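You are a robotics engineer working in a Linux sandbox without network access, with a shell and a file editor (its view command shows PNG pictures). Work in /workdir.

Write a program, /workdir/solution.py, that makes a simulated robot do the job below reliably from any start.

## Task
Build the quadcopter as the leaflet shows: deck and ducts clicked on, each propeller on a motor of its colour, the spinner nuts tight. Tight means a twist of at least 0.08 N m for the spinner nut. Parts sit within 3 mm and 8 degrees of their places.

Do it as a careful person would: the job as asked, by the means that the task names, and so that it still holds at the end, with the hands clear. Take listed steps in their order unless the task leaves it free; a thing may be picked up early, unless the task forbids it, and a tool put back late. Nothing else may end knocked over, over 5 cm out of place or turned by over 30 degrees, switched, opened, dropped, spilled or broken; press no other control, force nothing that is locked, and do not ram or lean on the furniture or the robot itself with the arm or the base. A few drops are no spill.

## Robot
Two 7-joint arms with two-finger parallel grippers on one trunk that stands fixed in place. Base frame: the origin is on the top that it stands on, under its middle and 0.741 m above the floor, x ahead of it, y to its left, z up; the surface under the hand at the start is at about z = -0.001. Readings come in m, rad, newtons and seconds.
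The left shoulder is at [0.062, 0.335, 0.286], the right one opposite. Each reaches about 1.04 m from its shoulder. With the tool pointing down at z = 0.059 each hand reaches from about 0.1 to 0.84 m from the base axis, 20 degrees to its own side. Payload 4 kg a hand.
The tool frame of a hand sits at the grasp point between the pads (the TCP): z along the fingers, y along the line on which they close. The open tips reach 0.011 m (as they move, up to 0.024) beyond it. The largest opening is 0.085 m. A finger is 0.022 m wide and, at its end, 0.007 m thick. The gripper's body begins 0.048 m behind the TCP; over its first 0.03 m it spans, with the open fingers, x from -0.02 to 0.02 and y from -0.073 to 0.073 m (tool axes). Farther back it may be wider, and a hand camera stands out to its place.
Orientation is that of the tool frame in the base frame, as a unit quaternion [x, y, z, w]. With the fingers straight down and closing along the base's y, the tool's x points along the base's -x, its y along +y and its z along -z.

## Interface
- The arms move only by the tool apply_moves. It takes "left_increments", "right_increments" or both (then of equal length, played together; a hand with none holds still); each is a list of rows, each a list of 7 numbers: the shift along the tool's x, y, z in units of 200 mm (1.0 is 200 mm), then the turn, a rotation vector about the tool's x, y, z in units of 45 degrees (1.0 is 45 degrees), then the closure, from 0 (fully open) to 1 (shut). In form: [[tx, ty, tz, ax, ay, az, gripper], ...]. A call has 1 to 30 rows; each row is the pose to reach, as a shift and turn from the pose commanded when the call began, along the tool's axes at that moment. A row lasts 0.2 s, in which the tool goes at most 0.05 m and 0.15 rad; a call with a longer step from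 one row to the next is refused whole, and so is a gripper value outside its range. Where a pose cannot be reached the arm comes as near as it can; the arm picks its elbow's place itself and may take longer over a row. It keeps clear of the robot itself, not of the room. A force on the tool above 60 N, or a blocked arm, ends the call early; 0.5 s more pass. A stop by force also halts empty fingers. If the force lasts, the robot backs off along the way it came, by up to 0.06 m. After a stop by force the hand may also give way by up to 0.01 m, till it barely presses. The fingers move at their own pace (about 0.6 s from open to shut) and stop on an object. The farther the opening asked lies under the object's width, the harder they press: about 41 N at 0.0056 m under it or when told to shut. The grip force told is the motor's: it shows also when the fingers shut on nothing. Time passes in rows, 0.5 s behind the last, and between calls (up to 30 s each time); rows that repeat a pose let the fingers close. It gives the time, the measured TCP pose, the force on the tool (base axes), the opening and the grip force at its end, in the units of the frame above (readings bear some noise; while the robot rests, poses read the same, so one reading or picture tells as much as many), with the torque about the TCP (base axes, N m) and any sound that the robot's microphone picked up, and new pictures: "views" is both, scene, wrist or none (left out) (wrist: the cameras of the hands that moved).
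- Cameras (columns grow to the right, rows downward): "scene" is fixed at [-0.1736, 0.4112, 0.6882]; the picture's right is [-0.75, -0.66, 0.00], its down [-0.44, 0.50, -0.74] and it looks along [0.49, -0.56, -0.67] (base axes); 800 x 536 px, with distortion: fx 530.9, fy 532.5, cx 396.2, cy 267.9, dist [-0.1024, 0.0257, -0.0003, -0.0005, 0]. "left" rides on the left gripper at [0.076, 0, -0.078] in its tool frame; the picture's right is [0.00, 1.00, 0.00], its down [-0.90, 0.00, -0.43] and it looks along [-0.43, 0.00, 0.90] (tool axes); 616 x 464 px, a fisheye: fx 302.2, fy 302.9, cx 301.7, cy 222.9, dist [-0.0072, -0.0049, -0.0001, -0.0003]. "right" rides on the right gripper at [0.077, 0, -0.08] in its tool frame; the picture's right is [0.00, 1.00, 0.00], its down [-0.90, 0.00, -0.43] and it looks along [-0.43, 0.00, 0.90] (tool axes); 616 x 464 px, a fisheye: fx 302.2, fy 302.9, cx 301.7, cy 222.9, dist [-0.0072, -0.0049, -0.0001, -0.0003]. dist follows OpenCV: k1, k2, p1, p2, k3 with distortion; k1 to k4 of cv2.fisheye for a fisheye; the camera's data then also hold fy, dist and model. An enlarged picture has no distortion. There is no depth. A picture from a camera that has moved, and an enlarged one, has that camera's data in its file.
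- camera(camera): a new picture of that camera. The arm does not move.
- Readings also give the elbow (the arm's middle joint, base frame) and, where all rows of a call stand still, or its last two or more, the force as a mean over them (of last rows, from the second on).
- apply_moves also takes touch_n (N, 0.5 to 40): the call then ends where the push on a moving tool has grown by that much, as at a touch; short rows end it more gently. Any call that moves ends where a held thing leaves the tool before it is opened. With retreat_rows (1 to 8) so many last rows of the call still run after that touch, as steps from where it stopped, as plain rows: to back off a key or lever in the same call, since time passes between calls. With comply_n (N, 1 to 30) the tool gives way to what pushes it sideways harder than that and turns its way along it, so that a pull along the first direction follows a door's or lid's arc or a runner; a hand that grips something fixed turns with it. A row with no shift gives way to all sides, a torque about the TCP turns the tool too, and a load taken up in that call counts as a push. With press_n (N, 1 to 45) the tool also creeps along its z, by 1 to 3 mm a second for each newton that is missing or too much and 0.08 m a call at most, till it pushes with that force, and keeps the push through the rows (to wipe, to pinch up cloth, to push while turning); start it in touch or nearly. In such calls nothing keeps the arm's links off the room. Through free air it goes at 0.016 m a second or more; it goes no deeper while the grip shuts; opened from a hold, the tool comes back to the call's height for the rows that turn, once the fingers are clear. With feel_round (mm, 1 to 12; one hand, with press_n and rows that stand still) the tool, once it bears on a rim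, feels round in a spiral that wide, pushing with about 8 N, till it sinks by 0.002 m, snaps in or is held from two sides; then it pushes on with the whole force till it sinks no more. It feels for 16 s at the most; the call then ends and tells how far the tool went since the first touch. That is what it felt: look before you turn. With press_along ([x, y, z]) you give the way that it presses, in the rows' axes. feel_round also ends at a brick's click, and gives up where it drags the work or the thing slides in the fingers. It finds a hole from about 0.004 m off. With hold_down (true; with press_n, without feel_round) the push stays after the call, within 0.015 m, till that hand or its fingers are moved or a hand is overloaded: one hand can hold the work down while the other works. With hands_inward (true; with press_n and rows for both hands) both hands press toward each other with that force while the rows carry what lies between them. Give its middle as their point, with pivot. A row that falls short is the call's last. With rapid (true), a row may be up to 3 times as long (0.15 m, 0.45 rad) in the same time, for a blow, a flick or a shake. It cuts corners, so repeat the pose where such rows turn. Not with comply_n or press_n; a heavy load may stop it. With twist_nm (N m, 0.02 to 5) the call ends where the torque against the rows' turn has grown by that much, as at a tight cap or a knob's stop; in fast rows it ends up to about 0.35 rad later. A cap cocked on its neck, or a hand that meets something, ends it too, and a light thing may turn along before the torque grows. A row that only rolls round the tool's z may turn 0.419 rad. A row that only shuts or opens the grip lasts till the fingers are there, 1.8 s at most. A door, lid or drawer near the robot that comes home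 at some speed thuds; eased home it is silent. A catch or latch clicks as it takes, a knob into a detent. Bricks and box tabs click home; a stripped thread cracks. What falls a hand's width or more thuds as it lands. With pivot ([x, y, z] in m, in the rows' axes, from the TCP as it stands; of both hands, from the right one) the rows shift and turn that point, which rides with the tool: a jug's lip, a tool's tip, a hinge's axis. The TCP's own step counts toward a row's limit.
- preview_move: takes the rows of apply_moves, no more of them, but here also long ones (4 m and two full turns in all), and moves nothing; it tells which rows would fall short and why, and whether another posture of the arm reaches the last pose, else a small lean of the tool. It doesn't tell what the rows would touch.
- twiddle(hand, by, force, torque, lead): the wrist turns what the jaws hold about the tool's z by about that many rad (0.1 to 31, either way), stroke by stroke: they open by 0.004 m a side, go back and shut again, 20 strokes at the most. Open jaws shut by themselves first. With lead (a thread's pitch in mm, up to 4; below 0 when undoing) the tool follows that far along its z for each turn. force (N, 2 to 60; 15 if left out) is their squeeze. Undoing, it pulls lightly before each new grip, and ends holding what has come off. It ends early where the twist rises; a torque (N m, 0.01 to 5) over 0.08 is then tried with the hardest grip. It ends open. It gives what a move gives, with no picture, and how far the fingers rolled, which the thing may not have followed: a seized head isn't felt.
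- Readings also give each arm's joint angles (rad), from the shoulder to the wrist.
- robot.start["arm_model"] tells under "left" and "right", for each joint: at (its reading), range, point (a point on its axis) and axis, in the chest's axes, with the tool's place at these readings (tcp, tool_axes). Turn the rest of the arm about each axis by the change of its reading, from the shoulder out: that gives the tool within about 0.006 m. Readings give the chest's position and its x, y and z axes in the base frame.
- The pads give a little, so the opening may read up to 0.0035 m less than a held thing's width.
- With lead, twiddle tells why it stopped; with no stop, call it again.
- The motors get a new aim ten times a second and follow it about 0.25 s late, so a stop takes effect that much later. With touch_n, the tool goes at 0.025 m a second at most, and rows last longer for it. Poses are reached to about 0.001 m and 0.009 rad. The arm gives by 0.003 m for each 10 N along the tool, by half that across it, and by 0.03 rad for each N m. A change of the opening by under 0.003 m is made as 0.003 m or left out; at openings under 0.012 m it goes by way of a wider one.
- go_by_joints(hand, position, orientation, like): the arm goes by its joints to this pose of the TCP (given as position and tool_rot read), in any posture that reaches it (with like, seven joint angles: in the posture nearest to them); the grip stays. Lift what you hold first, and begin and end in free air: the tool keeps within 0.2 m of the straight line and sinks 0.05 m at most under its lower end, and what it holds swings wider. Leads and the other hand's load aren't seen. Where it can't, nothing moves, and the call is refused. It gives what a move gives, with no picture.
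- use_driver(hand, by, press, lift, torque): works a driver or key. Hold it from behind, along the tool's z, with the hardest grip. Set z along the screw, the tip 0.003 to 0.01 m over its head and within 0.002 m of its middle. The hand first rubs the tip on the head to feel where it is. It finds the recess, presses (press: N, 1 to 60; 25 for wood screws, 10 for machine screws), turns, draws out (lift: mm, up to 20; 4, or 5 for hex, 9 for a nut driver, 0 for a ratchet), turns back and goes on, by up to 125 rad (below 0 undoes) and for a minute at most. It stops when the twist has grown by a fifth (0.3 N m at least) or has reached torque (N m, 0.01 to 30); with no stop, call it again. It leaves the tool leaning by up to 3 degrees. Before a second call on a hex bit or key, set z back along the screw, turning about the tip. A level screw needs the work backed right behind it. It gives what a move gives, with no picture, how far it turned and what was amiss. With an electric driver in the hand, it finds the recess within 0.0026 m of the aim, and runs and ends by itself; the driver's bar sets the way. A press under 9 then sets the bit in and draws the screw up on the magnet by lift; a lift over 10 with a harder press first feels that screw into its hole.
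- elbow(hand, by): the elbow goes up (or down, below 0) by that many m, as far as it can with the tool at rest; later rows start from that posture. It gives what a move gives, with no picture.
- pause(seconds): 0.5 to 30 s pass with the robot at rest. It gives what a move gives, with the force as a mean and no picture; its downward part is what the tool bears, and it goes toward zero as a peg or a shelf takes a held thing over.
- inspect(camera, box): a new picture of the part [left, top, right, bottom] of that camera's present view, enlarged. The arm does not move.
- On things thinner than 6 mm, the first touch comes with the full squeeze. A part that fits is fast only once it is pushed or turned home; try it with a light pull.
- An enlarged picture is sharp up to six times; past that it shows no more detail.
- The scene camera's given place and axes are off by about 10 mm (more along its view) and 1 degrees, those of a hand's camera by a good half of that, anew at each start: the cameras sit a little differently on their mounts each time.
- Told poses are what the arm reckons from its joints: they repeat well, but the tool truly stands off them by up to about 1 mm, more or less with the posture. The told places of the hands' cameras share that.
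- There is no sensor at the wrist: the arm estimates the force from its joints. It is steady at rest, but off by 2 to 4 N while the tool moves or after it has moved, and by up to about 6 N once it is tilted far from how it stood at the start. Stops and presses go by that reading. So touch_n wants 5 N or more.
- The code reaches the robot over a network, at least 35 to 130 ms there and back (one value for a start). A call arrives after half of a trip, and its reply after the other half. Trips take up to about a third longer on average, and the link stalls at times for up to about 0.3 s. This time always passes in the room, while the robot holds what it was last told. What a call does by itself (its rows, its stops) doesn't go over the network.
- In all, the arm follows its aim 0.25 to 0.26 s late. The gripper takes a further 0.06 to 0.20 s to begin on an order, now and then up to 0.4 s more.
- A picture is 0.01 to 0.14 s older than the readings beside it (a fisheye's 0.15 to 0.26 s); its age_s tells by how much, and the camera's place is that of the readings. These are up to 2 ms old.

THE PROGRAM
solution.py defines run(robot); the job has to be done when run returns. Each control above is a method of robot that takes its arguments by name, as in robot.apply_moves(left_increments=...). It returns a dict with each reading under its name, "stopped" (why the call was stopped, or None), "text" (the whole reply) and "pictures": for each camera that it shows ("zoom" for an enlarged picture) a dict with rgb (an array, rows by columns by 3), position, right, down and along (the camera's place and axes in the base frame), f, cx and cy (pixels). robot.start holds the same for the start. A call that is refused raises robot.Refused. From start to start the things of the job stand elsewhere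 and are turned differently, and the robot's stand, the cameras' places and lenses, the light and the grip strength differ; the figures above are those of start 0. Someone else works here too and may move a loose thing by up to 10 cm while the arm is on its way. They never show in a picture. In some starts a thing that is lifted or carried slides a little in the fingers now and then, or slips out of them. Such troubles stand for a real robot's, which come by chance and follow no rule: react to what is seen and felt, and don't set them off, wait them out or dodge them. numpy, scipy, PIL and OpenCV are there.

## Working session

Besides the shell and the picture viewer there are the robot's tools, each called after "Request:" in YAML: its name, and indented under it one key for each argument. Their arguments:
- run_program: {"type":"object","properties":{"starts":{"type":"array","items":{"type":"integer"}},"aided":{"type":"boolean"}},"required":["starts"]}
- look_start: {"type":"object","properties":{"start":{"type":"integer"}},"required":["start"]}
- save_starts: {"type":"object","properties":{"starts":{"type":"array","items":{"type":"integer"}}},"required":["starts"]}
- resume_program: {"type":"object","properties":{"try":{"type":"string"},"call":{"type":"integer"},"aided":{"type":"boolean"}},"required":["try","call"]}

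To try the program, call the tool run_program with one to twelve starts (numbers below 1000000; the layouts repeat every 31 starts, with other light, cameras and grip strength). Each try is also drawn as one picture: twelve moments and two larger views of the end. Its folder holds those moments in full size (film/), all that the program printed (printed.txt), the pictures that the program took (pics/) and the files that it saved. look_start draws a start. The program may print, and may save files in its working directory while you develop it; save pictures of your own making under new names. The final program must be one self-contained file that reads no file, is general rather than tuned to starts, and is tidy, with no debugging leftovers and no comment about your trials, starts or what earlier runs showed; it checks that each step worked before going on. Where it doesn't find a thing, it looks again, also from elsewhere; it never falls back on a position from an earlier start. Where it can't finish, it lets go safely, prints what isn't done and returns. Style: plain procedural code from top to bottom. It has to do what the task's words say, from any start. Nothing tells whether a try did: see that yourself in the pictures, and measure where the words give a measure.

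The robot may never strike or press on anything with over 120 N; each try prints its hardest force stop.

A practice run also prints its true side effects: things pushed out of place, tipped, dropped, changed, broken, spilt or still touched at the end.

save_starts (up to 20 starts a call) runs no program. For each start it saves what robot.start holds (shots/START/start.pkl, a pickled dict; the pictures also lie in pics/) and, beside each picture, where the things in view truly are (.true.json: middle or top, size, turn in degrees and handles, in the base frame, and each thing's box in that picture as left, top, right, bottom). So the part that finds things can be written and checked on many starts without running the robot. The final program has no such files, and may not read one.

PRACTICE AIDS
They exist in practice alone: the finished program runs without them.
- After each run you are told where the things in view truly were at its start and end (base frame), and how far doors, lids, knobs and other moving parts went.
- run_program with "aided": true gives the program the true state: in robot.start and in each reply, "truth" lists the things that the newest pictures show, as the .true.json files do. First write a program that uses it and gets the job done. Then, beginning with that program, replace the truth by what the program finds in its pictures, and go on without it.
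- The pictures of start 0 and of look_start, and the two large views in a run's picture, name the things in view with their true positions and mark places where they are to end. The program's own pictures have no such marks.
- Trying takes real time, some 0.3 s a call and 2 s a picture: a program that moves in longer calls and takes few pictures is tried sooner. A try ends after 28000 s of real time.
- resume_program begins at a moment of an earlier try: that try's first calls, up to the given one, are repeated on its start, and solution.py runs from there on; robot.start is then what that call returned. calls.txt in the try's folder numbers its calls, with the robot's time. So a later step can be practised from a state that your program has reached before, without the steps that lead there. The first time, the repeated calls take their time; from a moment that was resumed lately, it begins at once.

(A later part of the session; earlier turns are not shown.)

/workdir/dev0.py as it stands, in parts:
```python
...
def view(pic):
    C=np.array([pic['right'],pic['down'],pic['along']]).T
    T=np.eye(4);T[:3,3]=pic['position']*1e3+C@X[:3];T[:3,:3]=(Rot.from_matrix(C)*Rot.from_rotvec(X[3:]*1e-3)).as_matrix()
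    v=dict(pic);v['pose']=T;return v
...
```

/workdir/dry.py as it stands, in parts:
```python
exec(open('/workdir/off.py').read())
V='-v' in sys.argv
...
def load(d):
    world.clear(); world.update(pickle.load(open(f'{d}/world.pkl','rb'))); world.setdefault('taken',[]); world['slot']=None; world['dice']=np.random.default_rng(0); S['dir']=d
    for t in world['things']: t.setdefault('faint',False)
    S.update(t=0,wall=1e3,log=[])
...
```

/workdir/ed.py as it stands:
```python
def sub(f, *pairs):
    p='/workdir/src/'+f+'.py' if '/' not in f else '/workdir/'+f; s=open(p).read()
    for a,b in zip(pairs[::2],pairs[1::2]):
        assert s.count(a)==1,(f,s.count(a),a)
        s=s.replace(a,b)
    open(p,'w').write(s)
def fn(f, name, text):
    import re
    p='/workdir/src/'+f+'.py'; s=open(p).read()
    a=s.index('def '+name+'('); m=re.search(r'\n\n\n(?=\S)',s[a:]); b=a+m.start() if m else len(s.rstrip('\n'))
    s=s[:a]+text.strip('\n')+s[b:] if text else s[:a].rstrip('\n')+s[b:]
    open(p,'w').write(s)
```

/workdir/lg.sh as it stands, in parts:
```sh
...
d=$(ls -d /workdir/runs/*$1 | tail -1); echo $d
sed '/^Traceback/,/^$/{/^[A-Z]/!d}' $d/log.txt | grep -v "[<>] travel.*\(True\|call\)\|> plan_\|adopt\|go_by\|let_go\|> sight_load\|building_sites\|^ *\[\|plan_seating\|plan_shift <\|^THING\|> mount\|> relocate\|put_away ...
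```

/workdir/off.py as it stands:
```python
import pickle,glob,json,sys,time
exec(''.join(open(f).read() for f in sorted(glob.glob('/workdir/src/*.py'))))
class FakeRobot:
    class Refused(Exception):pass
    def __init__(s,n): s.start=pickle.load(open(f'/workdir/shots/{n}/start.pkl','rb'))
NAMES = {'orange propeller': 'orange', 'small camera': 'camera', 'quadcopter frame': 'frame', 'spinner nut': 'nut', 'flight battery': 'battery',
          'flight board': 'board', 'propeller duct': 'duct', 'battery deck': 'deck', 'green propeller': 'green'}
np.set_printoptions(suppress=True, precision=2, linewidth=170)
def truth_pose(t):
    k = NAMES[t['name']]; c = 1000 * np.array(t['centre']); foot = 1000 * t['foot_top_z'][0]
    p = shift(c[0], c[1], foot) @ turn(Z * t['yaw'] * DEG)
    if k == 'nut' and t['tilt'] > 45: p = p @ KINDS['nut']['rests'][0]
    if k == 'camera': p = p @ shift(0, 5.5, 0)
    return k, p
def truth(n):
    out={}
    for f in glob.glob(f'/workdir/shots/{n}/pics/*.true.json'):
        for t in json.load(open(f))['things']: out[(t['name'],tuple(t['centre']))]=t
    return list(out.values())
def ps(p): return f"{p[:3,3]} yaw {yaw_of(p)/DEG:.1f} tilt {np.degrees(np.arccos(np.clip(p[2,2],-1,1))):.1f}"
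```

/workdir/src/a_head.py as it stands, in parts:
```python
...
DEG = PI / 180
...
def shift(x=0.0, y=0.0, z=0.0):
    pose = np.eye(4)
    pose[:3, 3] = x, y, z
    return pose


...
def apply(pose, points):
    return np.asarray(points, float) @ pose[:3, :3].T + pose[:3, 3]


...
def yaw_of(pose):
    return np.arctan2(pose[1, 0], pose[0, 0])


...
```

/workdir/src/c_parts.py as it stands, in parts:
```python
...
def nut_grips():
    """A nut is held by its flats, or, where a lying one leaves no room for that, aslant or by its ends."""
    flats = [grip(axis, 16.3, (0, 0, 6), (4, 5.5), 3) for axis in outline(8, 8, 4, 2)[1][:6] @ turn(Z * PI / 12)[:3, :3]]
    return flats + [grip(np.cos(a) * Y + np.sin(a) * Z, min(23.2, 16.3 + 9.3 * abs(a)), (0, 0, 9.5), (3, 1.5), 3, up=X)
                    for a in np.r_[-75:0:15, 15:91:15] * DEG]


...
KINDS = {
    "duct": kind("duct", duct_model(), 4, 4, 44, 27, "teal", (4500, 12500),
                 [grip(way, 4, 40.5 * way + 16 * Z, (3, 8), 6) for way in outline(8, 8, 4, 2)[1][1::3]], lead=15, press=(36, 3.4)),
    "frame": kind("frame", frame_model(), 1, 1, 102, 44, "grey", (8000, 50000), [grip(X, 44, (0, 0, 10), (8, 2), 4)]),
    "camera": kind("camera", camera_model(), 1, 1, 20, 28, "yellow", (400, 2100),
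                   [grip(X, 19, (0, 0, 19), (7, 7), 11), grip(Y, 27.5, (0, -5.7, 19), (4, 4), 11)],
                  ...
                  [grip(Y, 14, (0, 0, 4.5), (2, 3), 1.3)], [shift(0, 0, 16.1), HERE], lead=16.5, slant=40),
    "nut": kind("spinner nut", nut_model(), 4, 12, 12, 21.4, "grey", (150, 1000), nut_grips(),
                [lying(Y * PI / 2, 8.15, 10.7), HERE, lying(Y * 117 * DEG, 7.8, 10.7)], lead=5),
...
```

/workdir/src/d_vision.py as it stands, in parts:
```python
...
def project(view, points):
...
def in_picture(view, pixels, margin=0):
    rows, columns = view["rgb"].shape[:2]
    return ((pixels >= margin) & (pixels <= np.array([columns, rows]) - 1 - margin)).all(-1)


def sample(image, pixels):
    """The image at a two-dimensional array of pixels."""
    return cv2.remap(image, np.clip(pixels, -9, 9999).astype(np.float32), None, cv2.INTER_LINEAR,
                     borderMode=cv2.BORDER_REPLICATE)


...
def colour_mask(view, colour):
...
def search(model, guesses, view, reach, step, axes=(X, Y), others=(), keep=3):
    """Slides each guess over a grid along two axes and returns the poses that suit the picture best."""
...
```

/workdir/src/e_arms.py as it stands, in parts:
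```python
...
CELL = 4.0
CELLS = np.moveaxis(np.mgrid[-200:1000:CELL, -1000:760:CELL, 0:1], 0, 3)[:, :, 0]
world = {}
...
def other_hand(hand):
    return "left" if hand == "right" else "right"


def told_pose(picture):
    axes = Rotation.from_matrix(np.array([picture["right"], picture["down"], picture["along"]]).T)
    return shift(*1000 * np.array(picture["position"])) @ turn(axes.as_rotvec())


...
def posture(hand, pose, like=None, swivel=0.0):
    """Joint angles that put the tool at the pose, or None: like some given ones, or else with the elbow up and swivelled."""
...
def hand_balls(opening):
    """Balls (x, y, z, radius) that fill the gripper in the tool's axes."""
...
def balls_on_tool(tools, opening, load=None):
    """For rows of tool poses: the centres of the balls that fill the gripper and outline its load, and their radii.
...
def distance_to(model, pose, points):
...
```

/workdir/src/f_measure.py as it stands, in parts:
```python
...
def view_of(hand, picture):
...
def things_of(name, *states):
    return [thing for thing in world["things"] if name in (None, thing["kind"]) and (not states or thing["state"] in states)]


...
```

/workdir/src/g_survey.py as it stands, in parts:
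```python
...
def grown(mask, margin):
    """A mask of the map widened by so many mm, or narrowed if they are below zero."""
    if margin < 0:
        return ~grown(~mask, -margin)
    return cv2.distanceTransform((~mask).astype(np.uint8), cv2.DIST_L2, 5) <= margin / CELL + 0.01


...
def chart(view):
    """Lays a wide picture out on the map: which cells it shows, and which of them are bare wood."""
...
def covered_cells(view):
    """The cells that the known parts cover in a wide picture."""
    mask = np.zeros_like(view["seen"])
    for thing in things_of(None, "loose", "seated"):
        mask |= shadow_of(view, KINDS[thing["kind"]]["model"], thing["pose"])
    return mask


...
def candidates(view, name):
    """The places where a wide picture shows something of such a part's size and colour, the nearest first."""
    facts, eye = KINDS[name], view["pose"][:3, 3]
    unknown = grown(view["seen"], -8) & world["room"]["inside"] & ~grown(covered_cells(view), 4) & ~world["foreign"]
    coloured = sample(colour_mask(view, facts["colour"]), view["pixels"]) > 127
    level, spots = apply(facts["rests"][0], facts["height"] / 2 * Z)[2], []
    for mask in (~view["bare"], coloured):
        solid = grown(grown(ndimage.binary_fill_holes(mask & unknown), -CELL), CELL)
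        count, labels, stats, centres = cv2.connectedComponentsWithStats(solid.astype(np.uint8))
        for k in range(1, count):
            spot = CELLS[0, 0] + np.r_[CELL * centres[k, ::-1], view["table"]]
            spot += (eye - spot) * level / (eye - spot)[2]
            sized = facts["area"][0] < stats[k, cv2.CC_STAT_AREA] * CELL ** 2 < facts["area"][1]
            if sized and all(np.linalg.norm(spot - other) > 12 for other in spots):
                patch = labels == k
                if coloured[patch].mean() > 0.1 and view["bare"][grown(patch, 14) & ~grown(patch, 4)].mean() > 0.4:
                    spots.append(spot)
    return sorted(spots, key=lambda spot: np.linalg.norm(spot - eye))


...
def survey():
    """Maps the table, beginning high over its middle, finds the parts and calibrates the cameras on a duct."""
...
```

View /workdir/tmp/m.png

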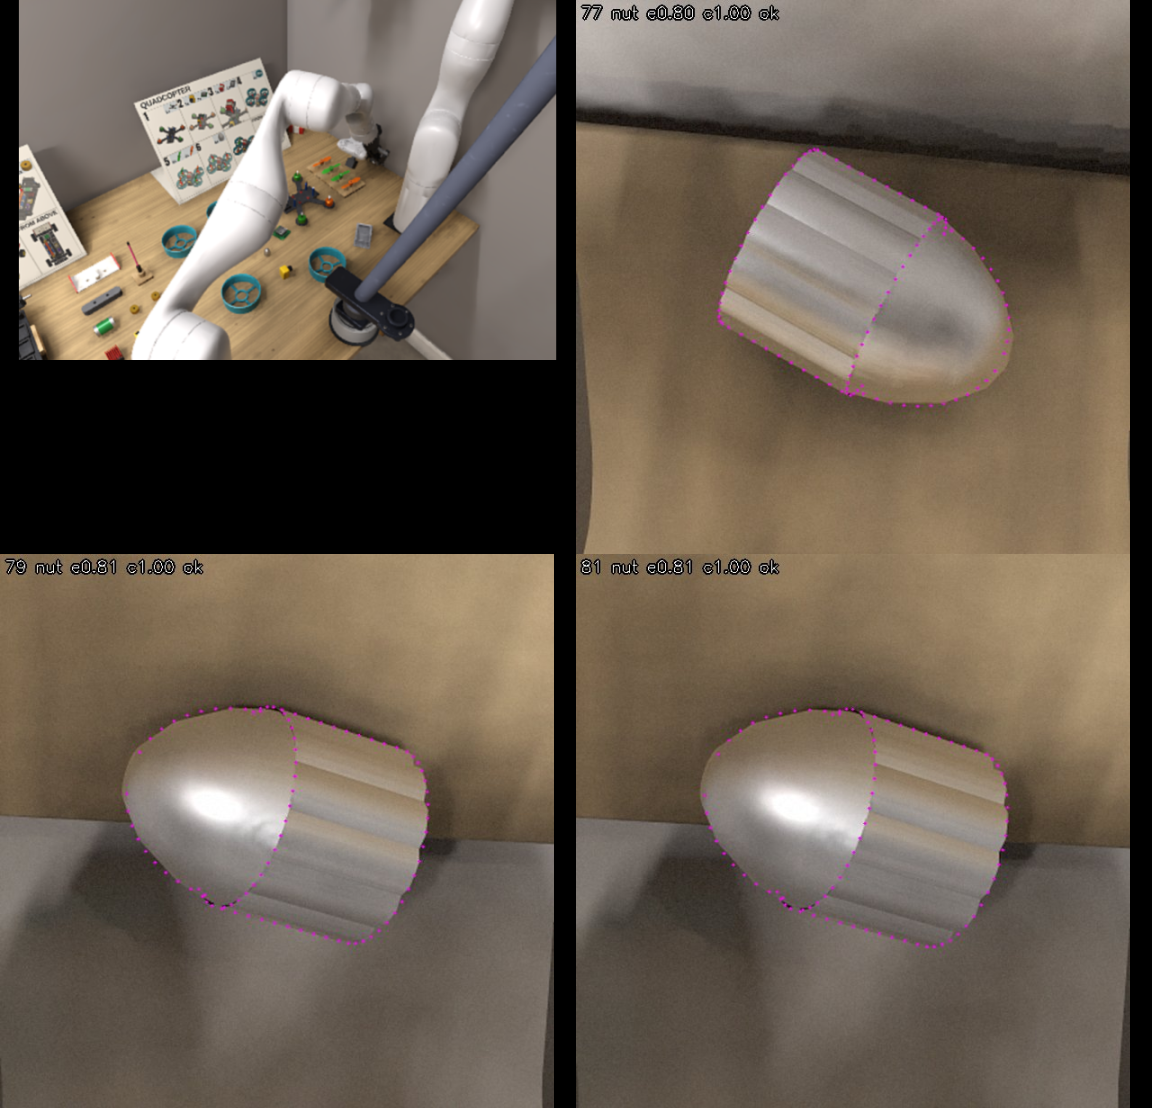

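```bash
cd /workdir && cat > tmp/a20.py <<'E'
exec(open('/workdir/off.py').read())
import re,os
from PIL import Image
tiles=[]; data=[]
for run in ['025_start2','025_start14','025_start9','025_start8','025_start19','024_start3','024_start4']:
    d='runs/'+run
    world.clear(); world.update(pickle.load(open(d+'/world.pkl','rb')))
    L=open(d+'/log.txt').read().split('\n')
    ups=[];call=0
    for i,s in enumerate(L):
        m=re.search(r'\[call (\d+)',s) or re.match(r'\s*#(\d+)',s)
        if m: call=int(m[1])
        m=re.search(r'fit \d+ nut .* ok \[ *(\S+) +(\S+) +(\S+?) *\] yaw \S+ tilt 0\.\d moved',s)
        if m and float(m[3])<3: ups.append([call,np.array([float(m[k]) for k in (1,2,3)]),1e9])
        m=re.search(r'> pick <nut loose \[ *(\S+) +(\S+)',s)
        if m:
            for u in ups:
                if np.hypot(u[1][0]-float(m[1]),u[1][1]-float(m[2]))<3: u[2]=call
    for f in sorted(glob.glob(d+'/pics/*_left.json')+glob.glob(d+'/pics/*_right.json')):
        n=int(os.path.basename(f).split('_')[0]); hand=f.split('_')[-1][:-5]
        pic=json.load(open(f)); pic['rgb']=np.array(Image.open(f[:-4]+'png').convert('RGB'))
        v={**world['arms'][hand]['lens'],**pic}; v['pose']=told_pose(pic)@world['arms'][hand]['error']
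        done=[]
        for c,p,e in ups:
            if c<n<e and all(np.linalg.norm(p-q)>5 for q in done):
                done.append(p)
                u=project(v,p+10*Z); dist=np.linalg.norm(p-v['pose'][:3,3])
                if in_picture(v,u,25) and u[1]<330 and dist<min(570,1.6*v['pose'][2,3]):
                    x,y=u.astype(int); t=cv2.resize(v['rgb'][y-22:y+22,x-22:x+22,::-1],None,fx=3,fy=3,interpolation=0).copy()
                    cv2.putText(t,'%s %d %d'%(run[9:],n,dist),(2,10),0,0.35,(255,255,255)); tiles.append(t); data.append((run,f,hand,p))
print(len(tiles)); pickle.dump(data,open('tmp/upright.pkl','wb'))
tiles=tiles[:40]; tiles+= [0*tiles[0]]*(-len(tiles)%8)
cv2.imwrite('tmp/m.png',np.vstack([np.hstack(tiles[i:i+8]) for i in range(0,len(tiles),8)]))
E
python3 tmp/a20.py
```

```text
53
```

View /workdir/tmp/m.png

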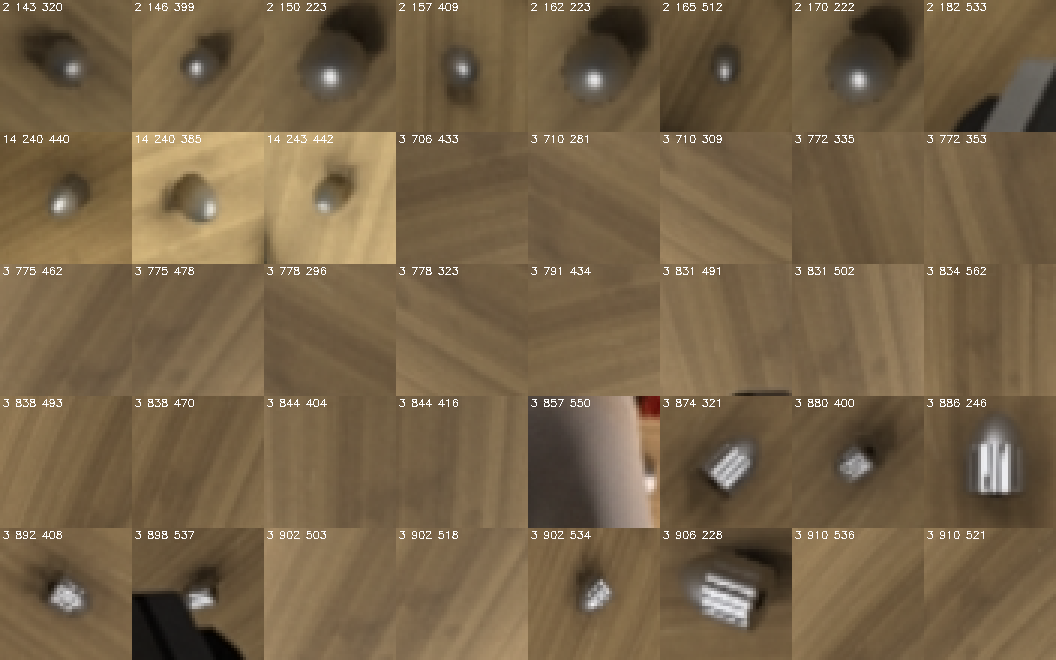

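```bash
cd /workdir && cat > tmp/e.py <<'E'
exec(open('/workdir/ed.py').read())
sub('g_survey','''    for mask in (~view["bare"], coloured):
        solid = grown(grown(ndimage.binary_fill_holes(mask & unknown), -CELL), CELL)
''','''    for mask, smoothing in ((~view["bare"], CELL), (coloured, 0 if facts["model"]["mirror"] else CELL)):
        solid = grown(grown(ndimage.binary_fill_holes(mask & unknown), -smoothing), smoothing)
''','''                if coloured[patch].mean() > 0.1 and view["bare"][grown(patch, 14) & ~grown(patch, 4)].mean() > 0.4:''',
'''                if coloured[patch].mean() > 0.1 and view["bare"][grown(patch, 18) & ~grown(patch, 4)].mean() > 0.4:''')
sub('c_parts','(150, 1000), nut_grips()','(30, 1000), nut_grips()')
E
python3 tmp/e.py; cat > tmp/a21.py <<'E'
exec(open('/workdir/off.py').read())
from PIL import Image
import os
for run,f,hand,p in pickle.load(open('tmp/upright.pkl','rb'))[:11]:
    world.clear(); world.update(pickle.load(open('runs/'+run+'/world.pkl','rb')))
    pic=json.load(open(f)); pic['rgb']=np.array(Image.open(f[:-4]+'png').convert('RGB'))
    v=view_of(hand,{**world['arms'][hand]['lens'],**pic})
    j=posture(hand,v['tool']); v['joints']={hand:j,other_hand(hand):world['arms'][other_hand(hand)]['home']}; chart(v)
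    c=candidates(v,'nut'); print(run,f[-14:],len(c),[round(np.linalg.norm((s-p)[:2])) for s in c])
for d in sorted(glob.glob('runs/02[45]*')):
    world.clear(); world.update(pickle.load(open(d+'/world.pkl','rb'))); V=pickle.load(open(d+'/survey.pkl','rb'))['views']; out=[]
    for v in V:
        chart(v); out.append([tuple(s[:2].round().astype(int).tolist()) for s in candidates(v,'nut')])
    print(d,[len(o) for o in out],[s for o in out for s in o if s[1]<300])
E
python3 tmp/a21.py
```

```text
025_start2 143_right.json 4 [1, 93, 86, 134]
025_start2 146_right.json 2 [3, 85]
025_start2 150_right.json 3 [2, 83, 94]
025_start2 157_right.json 5 [98, 77, 160, 82, 1]
025_start2 162_right.json 3 [2, 83, 92]
025_start2 165_right.json 5 [304, 235, 163, 102, 3]
025_start2 170_right.json 2 [2, 92]
025_start2 182_right.json 2 [165, 614]
025_start14 /240_left.json 9 [244, 171, 146, 153, 99, 435, 409, 613, 5]
025_start14 /240_left.json 9 [207, 317, 313, 288, 350, 5, 138, 247, 436]
025_start14 /243_left.json 4 [209, 350, 6, 154]Traceback (most recent call last):
  File "/workdir/tmp/a21.py", line 13, in <module>
    chart(v); out.append([tuple(s[:2].round().astype(int).tolist()) for s in candidates(v,'nut')])
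                                                                             ~~~~~~~~~~^^^^^^^^^
  File "<string>", line 1340, in candidates
KeyError: 'foreign'
```

```bash
cd /workdir && sed -i "s/V=pickle.load(open(d+'\/survey.pkl'/world.setdefault('foreign',np.False_); V=pickle.load(open(d+'\/survey.pkl'/" tmp/a21.py && python3 tmp/a21.py | tail -12 | cut -c1-420
```

```text
runs/024_start0 [8, 2, 3, 2, 5, 3, 3, 2, 11, 17, 9, 0, 0, 2, 0] [(613, 135), (626, 139), (651, 144), (186, 243), (170, 260), (112, 283), (464, -23), (468, -7), (113, -299), (111, -367), (154, 6), (104, -374), (109, -292), (607, -297), (599, -287), (695, -277), (753, -266), (532, 26), (576, -173), (533, 31), (600, -282), (106, -289), (22, -284), (110, -371), (104, -287), (23, -285), (532, 116), (550, 120), (567, 124),
runs/024_start1 [6, 6, 8, 0, 7, 6, 2, 3, 10, 10, 9, 0, 1, 0] [(347, 66), (312, 72), (251, 259), (496, -62), (476, -160), (468, -205), (464, -229), (551, 144), (327, 231), (462, -232), (466, -208), (354, 73), (291, 76), (117, -381), (319, 86), (382, -546), (405, -550), (466, -209), (470, -185), (474, -166), (478, -144), (482, -126), (486, -107), (490, -85), (473, -183), (477, -161), (481, -139), (485, -124), (489, -10
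runs/024_start3 [4, 1, 3, 3, 6, 6, 3, 2, 12, 15, 3, 1, 0, 1] [(174, 298), (596, -216), (116, 287), (598, -219), (609, -243), (108, -293), (107, -370), (107, -292), (109, -368), (-29, -90), (599, -223), (595, -203), (632, -236), (648, -232), (669, -229), (691, -225), (576, -100), (584, -141), (588, -160), (592, -180), (596, -202), (600, -221), (104, -288), (-83, 155), (-87, 179), (102, 282), (19, 286), (580, 181), (65
runs/024_start4 [10, 12, 4, 1, 2, 8, 3, 0, 4, 17, 5, 0, 2, 3] [(510, 107), (524, 113), (270, 106), (268, 144), (565, 119), (224, -5), (206, 60), (197, 4), (394, -152), (633, 127), (545, 1), (417, -215), (503, 105), (537, 112), (568, 116), (604, 120), (633, 124), (267, 120), (197, 8), (194, 63), (393, 286), (356, 281), (207, -349), (117, -381), (201, 57), (270, 116), (107, -382), (112, -386), (16, -388), (574, -592), 
runs/025_start13 [9, 3, 2, 1, 3, 7, 0, 1, 12, 10, 6, 0, 0, 0, 4, 0] [(553, 31), (557, -26), (375, 290), (561, -87), (565, -140), (569, -189), (572, -229), (572, -211), (435, 177), (441, 293), (572, -222), (590, -255), (-29, -114), (575, -233), (571, -180), (680, -245), (560, -36), (564, -89), (556, 26), (568, -144), (553, 75), (433, 181), (433, 295), (-69, 280), (558, 168), (605, 172), (548, 125), (552, 69), (556, 22
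runs/025_start14 [9, 1, 2, 1, 5, 11, 0, 1, 19, 9, 2, 0, 6, 1, 15] [(537, 7), (545, -40), (553, -87), (557, -108), (149, -44), (155, -55), (569, -179), (558, -109), (584, -198), (608, -192), (33, -440), (590, -193), (612, -189), (631, -185), (655, -181), (704, -173), (536, 28), (540, 4), (544, -17), (548, -41), (529, 73), (552, -66), (556, -88), (521, 120), (560, -109), (564, -133), (568, -156), (176, -72), (507, 190)
runs/025_start19 [8, 0, 2, 2, 0, 5, 3, 2, 7, 6, 6, 2, 5, 11, 2] [(531, 127), (545, 131), (621, 151), (639, 156), (139, 254), (115, 285), (110, -294), (111, -365), (105, -374), (107, -289), (564, -165), (568, -180), (580, -231), (584, -249), (588, -267), (106, -290), (21, -283), (110, -371), (100, -284), (22, -283), (313, 281), (563, -160), (567, -176), (571, -191), (575, -211), (579, -226), (145, 252), (109, 294), (1
runs/025_start2 [2, 1, 1, 3, 1, 3, 0, 2, 6, 10, 1, 0, 0, 0, 1] [(296, 278), (411, 130), (576, -271), (270, -435), (184, -439), (102, -443), (604, -265), (560, -113), (564, -176), (568, -246), (114, 284), (-61, 284), (583, 156), (660, 160), (556, -39), (564, -175), (574, 160), (544, 142), (668, 164), (548, 70), (552, 11), (559, -108)]
runs/025_start20 [5, 1, 2, 3, 1, 4, 2, 0, 2, 4, 11, 2, 6] [(355, 280), (264, 298), (112, 288), (355, 278), (108, -294), (108, -368), (108, -295), (107, -368), (-44, -103), (546, -357), (541, -232), (537, -283), (560, 14), (533, -332), (104, -287), (21, -284), (261, 298), (258, 290), (108, 292), (309, 284), (189, 86), (536, 288), (107, -370), (114, -303), (536, -281), (532, -333), (540, -233), (543, -185), (547, -137)
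runs/025_start6 [4, 2, 3, 0, 22, 11, 3, 0, 15, 2, 9, 2, 0] [(571, 49), (467, 296), (167, 159), (649, 68), (478, -54), (482, 154), (533, -304), (521, -328), (115, -379), (654, -366), (668, -362), (684, -358), (631, -365), (700, -354), (715, -350), (731, -346), (625, -344), (621, -328), (617, -313), (613, -297), (609, -281), (606, -268), (602, -252), (598, -234), (594, -219), (590, -203), (586, -189), (578, -158), (570
runs/025_start8 [4, 4, 6, 5, 5, 2, 2, 3, 6, 6, 2, 1, 0] [(494, 149), (490, 170), (111, 290), (527, -119), (535, -166), (495, 147), (492, 167), (538, -198), (537, -182), (529, -140), (605, -196), (108, -294), (108, -369), (106, -293), (109, -368), (-56, -96), (-60, -77), (-64, -61), (540, -197), (535, -169), (527, -122), (691, -180), (496, 142), (498, 124), (495, 155), (102, -288), (24, -284), (102, 283), (-140, 260),
runs/025_start9 [7, 2, 2, 0, 6, 4, 2, 0, 5, 12, 8, 0, 0] [(443, 103), (210, 173), (502, 272), (616, 127), (187, 161), (639, 131), (672, 136), (441, 109), (504, 269), (117, -381), (87, -385), (574, -288), (569, -253), (565, -225), (561, -196), (557, -169), (553, -141), (569, -248), (565, -216), (572, -275), (561, -191), (2, -463), (-56, -58), (503, 271), (568, -239), (572, -270), (208, 175), (193, 153), (530, 113), (5
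```

```bash
cd /workdir && cat > tmp/e.py <<'E'
exec(open('/workdir/ed.py').read())
fn('g_survey','candidates','''
def candidates(view, name):
    """The places where a wide picture shows something of such a part's size and colour, the nearest first.

    An upright nut mirrors the wood and shows only as a speck, which counts where it has wood all round.
    """
    facts, eye, known = KINDS[name], view["pose"][:3, 3], grown(covered_cells(view), 4)
    unknown = grown(view["seen"], -8) & world["room"]["inside"] & ~known & ~world["foreign"]
    coloured, wood = (sample(colour_mask(view, colour), view["pixels"]) > 127 for colour in (facts["colour"], "wood"))
    level, spots = apply(facts["rests"][0], facts["height"] / 2 * Z)[2], []
    for mask, smoothing in ((~view["bare"], CELL), (coloured, 0 if facts["model"]["mirror"] else CELL)):
        solid = grown(grown(ndimage.binary_fill_holes(mask & unknown), -smoothing), smoothing)
        count, labels, stats, centres = cv2.connectedComponentsWithStats(solid.astype(np.uint8))
        for k in range(1, count):
            spot, area = CELLS[0, 0] + np.r_[CELL * centres[k, ::-1], view["table"]], stats[k, cv2.CC_STAT_AREA] * CELL ** 2
            spot += (eye - spot) * level / (eye - spot)[2]
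            if facts["area"][0] < area < facts["area"][1] and all(np.linalg.norm(spot - other) > 12 for other in spots):
                patch = labels == k
                ring = grown(patch, 14) & ~grown(patch, 4)
                apart = view["bare"][ring].mean() > 0.4 and area > 150 or (wood | known)[ring].mean() > 0.9
                if apart and coloured[patch].mean() > 0.1:
                    spots.append(spot)
    return sorted(spots, key=lambda spot: np.linalg.norm(spot - eye))
''')
E
python3 tmp/e.py; python3 tmp/a21.py | cut -c1-300
```

```text
025_start2 143_right.json 1 [1]
025_start2 146_right.json 1 [3]
025_start2 150_right.json 1 [2]
025_start2 157_right.json 1 [1]
025_start2 162_right.json 1 [2]
025_start2 165_right.json 1 [3]
025_start2 170_right.json 1 [2]
025_start2 182_right.json 0 []
025_start14 /240_left.json 9 [244, 171, 146, 153, 99, 435, 409, 613, 5]
025_start14 /240_left.json 9 [207, 317, 313, 288, 350, 5, 138, 247, 436]
025_start14 /243_left.json 4 [209, 350, 6, 154]
runs/024_start0 [7, 2, 3, 2, 0, 0, 2, 2, 3, 8, 6, 0, 0, 0, 0] [(613, 135), (651, 144), (186, 243), (170, 260), (112, 283), (464, -23), (468, -7), (113, -299), (111, -367), (154, 6), (104, -374), (109, -292), (106, -289), (22, -284), (104, -287), (23, -285), (172, 252), (502, 200), (189, 253), (109, 
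runs/024_start1 [6, 2, 3, 0, 1, 0, 0, 3, 6, 5, 5, 0, 0, 0] [(347, 66), (312, 72), (251, 259), (551, 144), (327, 231), (354, 73), (291, 76), (319, 86), (361, -146), (267, 252), (366, 57), (401, 281), (339, 286), (246, 259), (551, 133), (241, 257), (256, 254)]
runs/024_start3 [3, 0, 2, 2, 0, 0, 2, 2, 7, 7, 2, 0, 0, 1] [(174, 298), (116, 287), (108, -293), (107, -370), (107, -292), (109, -368), (104, -288), (-83, 155), (102, 282), (19, 286), (580, 181), (172, 295), (112, 293), (597, 190), (165, 218), (18, 287), (115, -282)]
runs/024_start4 [5, 6, 3, 0, 0, 1, 0, 0, 1, 4, 4, 0, 0, 1] [(524, 113), (268, 144), (206, 60), (197, 4), (394, -152), (545, 1), (417, -215), (267, 120), (197, 8), (194, 63), (393, 286), (207, -349), (201, 57), (270, 116), (574, -592), (224, 7), (268, 105), (262, 142), (415, -220), (185, -1), (206, 6
runs/025_start13 [5, 3, 1, 0, 0, 2, 0, 0, 7, 2, 2, 0, 0, 0, 0, 0] [(375, 290), (569, -189), (572, -229), (100, 262), (572, -211), (435, 177), (441, 293), (127, 59), (433, 181), (433, 295), (556, 22), (560, -37), (564, -96), (569, -169), (164, 239), (366, 205)]
runs/025_start14 [2, 0, 1, 0, 0, 1, 0, 1, 7, 2, 1, 0, 0, 1, 0] [(149, -44), (584, -198), (176, -72), (158, 0), (565, -157), (142, -34), (152, -61), (471, 128), (-123, 206), (584, -195)]
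runs/025_start19 [3, 0, 2, 2, 0, 0, 2, 2, 2, 1, 3, 2, 0, 0, 0] [(621, 151), (639, 156), (139, 254), (110, -294), (111, -365), (105, -374), (107, -289), (106, -290), (21, -283), (100, -284), (22, -283), (313, 281), (145, 252), (109, 294), (19, 288), (105, 288), (107, -291), (107, -368)]
runs/025_start2 [2, 1, 1, 0, 0, 1, 0, 0, 1, 1, 0, 0, 0, 0, 0] [(296, 278), (411, 130), (576, -271)]
runs/025_start20 [2, 0, 2, 2, 0, 0, 2, 0, 1, 2, 7, 2, 0] [(264, 298), (112, 288), (108, -294), (108, -368), (108, -295), (107, -368), (104, -287), (21, -284), (261, 298), (258, 290), (108, 292), (309, 284), (189, 86), (107, -370), (114, -303)]
runs/025_start6 [1, 2, 2, 0, 0, 0, 0, 0, 0, 0, 5, 0, 0] [(167, 159), (478, -54), (482, 154), (533, -304), (521, -328), (324, 268), (319, 286), (423, 270), (405, 12)]
runs/025_start8 [1, 0, 4, 2, 3, 1, 2, 1, 4, 2, 2, 0, 0] [(111, 290), (538, -198), (537, -182), (108, -294), (108, -369), (106, -293), (109, -368), (540, -197), (536, -173), (691, -180), (495, 155), (102, -288), (24, -284), (102, 283), (493, 159), (109, 293), (494, 164), (392, 121), (16, 293)]
runs/025_start9 [5, 2, 0, 0, 0, 0, 0, 0, 0, 2, 3, 0, 0] [(443, 103), (502, 272), (187, 161), (639, 131), (672, 136), (441, 109), (504, 269), (505, 273), (236, 159), (76, -68), (349, 273)]
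```

```bash
cd /workdir && cat > tmp/a22.py <<'E'
exec(open('/workdir/off.py').read())
from PIL import Image
d='runs/025_start20'
world.clear(); world.update(pickle.load(open(d+'/world.pkl','rb')))
R=world['room']; print('right',R['right'],yaw_of(R['axes'])/DEG,'table',world['table'],[a['table'] for a in world['arms'].values()])
for n,stop in ((215,[280.8,-461.8,22.9]),(225,[281.7,-465.7,28.3]),(242,[281.7,-463.6,28.8])):
    pic=json.load(open(f'{d}/pics/{n}_zoom.json')); pic['rgb']=np.array(Image.open(f'{d}/pics/{n}_zoom.png').convert('RGB'))
    v=view_of('left',pic); T=v['tool']@shift(0,0,22); print(n,'grasp',T[:3,3],'axes',T[:3,:3].T.round(2).tolist(),'stop',stop)
    c,r=balls_on_tool([T],39); c=c[0]; s=c@R['axes'][:,1]-R['right']-r
    hb=hand_balls(39)
    for k in np.argsort(s)[:3]: print('  wall',s[k].round(1),hb[k])
    for k in np.argsort(s+1e3*(r<8))[:2]: print('  wall big',s[k].round(1),hb[k])
    h=c[:,2]-r-world['table']
    for k in np.argsort(h)[:2]: print('  table',h[k].round(1),hb[k])
    for t in things_of(None,'loose'):
        e=distance_to(KINDS[t['kind']]['model'],t['pose'],c)-r
        if e.min()<15: print('  ',t['kind'],t['pose'][:3,3],e.min().round(1),hb[e.argmin()])
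    for m,p,_ in world['fixtures']:
        e=distance_to(m,p,c)-r; print('  fix',e.min().round(1),hb[e.argmin()])
E
python3 tmp/a22.py
```

```text
right -468.8520986827913 -4.5 table -3.9573857510345385 [np.float64(-4.03433300050899), np.float64(-3.8804385015600866)]Traceback (most recent call last):
  File "/workdir/tmp/a22.py", line 7, in <module>
    pic=json.load(open(f'{d}/pics/{n}_zoom.json')); pic['rgb']=np.array(Image.open(f'{d}/pics/{n}_zoom.png').convert('RGB'))
                  ~~~~^^^^^^^^^^^^^^^^^^^^^^^^^^^
FileNotFoundError: [Errno 2] No such file or directory: 'runs/025_start20/pics/215_zoom.json'
```

```bash
cd /workdir && ls runs/025_start20/pics | grep json | tail -22 | tr '\n' ' '; sed -i 's/((215,/((247,/; s/(225,/(259,/; s/(242,/(280,/' tmp/a22.py
```

```text
227_zoom.json 229_zoom.json 237_zoom.json 244_zoom.json 249_zoom.json 251_zoom.json 260_zoom.json 263_zoom.json 269_zoom.json 271_zoom.json 279_zoom.json 281_zoom.json 288_zoom.json 290_zoom.json 298_zoom.json 300_zoom.json 308_zoom.json 310_zoom.json 319_zoom.json 321_zoom.json 328_zoom.json 330_zoom.json 
```

```bash
cd /workdir && sed -i 's/((247,/((251,/; s/(259,/(263,/; s/(280,/(281,/' tmp/a22.py && python3 tmp/a22.py; grep -n "^\s*#" runs/025_start20/log.txt | tail -1 | cut -c1-200; cat runs/025_start20/printed.txt | tail -5; ls runs/025_start20 | grep -v "^f[0-9]"
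```

```text
right -468.8520986827913 -4.5 table -3.9573857510345385 [np.float64(-4.03433300050899), np.float64(-3.8804385015600866)]
251 grasp [ 281.53 -464.94   21.35] axes [[0.02, -0.64, 0.77], [-1.0, -0.03, -0.0], [0.02, -0.77, -0.64]] stop [280.8, -461.8, 22.9]
  wall 0.6 [10.   25.5  21.98  1.  ]
  wall 1.1 [10.   20.5  21.98  1.  ]
  wall 3.0 [ 7.5  23.   17.98  3.5 ]
  wall big 27.0 [  9.    28.5  -22.02   8.5 ]
  wall big 28.3 [ 81.   0. -98.  22.]
  table 2.5 [-10.    25.5   21.98   1.  ]
  table 2.5 [-10.    20.5   21.98   1.  ]
   camera [ 251.78 -428.1    -3.9 ] -1.2 [ -9.    28.5  -22.02   8.5 ]
   orange [ 265.   -333.67   12.23] 14.7 [-41.   0. -93.  20.]
   nut [ 324.64 -446.03    4.26] 13.3 [ -9.   -28.5  -22.02   8.5 ]
   nut [ 289.51 -481.81    4.29] 7.9 [ -7.5  -23.    17.98   3.5 ]
  fix 124.9 [-10.    60.88 -72.53   8.5 ]
  fix 22.2 [-41.   0. -93.  20.]
263 grasp [ 281.04 -469.37   24.12] axes [[-0.02, 0.87, -0.5], [1.0, 0.03, 0.0], [0.02, -0.5, -0.87]] stop [281.7, -465.7, 28.3]
  wall -0.2 [-10.   -25.5   21.98   1.  ]
  wall 0.3 [-10.   -20.5   21.98   1.  ]
  wall 1.7 [ -7.5  -23.    17.98   3.5 ]
  wall big 13.8 [-41.   0. -93.  20.]
  wall big 14.7 [ -9.   -28.5  -22.02   8.5 ]
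  table 2.9 [ 10.   -25.5   21.98   1.  ]
  table 2.9 [ 10.   -20.5   21.98   1.  ]
   camera [ 251.78 -428.1    -3.9 ] 11.5 [  9.   -28.5  -22.02   8.5 ]
   nut [ 289.51 -481.81    4.29] 7.5 [ 5.   20.5  21.98  1.  ]
  fix 142.0 [ 10.   -60.88 -72.53   8.5 ]
  fix 26.0 [ 81.   0. -98.  22.]
281 grasp [ 281.56 -468.62   22.77] axes [[0.02, -0.77, 0.64], [-1.0, -0.02, 0.0], [0.01, -0.64, -0.77]] stop [281.7, -463.6, 28.8]
  wall -1.4 [10.   25.5  21.98  1.  ]
  wall -0.9 [10.   20.5  21.98  1.  ]
  wall 0.8 [ 7.5  23.   17.98  3.5 ]
  wall big 2.7 [ 81.   0. -98.  22.]
  wall big 19.7 [  9.    28.5  -22.02   8.5 ]
  table 2.4 [-10.   -25.5   21.98   1.  ]
  table 2.4 [-10.   -20.5   21.98   1.  ]
   camera [ 251.78 -428.1    -3.9 ] 6.1 [ -9.    28.5  -22.02   8.5 ]
   nut [ 289.51 -481.81    4.29] 7.7 [ -7.5  -23.    17.98   3.5 ]
  fix 134.2 [-10.    60.88 -72.53   8.5 ]
  fix 41.5 [-41.   0. -93.  20.]
509:    #290 apply_moves {'touch_n': 7} pos [ 284.9 -461.4   24.3] F [-0.5, -0.6, -3.1] M [-0.25, -0.22, 0.01] open 0.0387 0.1 STOP ["stopped in row 12 (left hand): the force on the tool changed by as
Not fitted: camera, flight board, deck, battery, duct, duct, duct, duct, orange propeller, green propeller, orange propeller, green propeller, spinner nut, spinner nut, spinner nut, spinner nut.
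calls.txt
film
film.png
log.txt
map.png
map_end.png
pics
printed.txt
solution.py
survey.pkl
world.pkl
```

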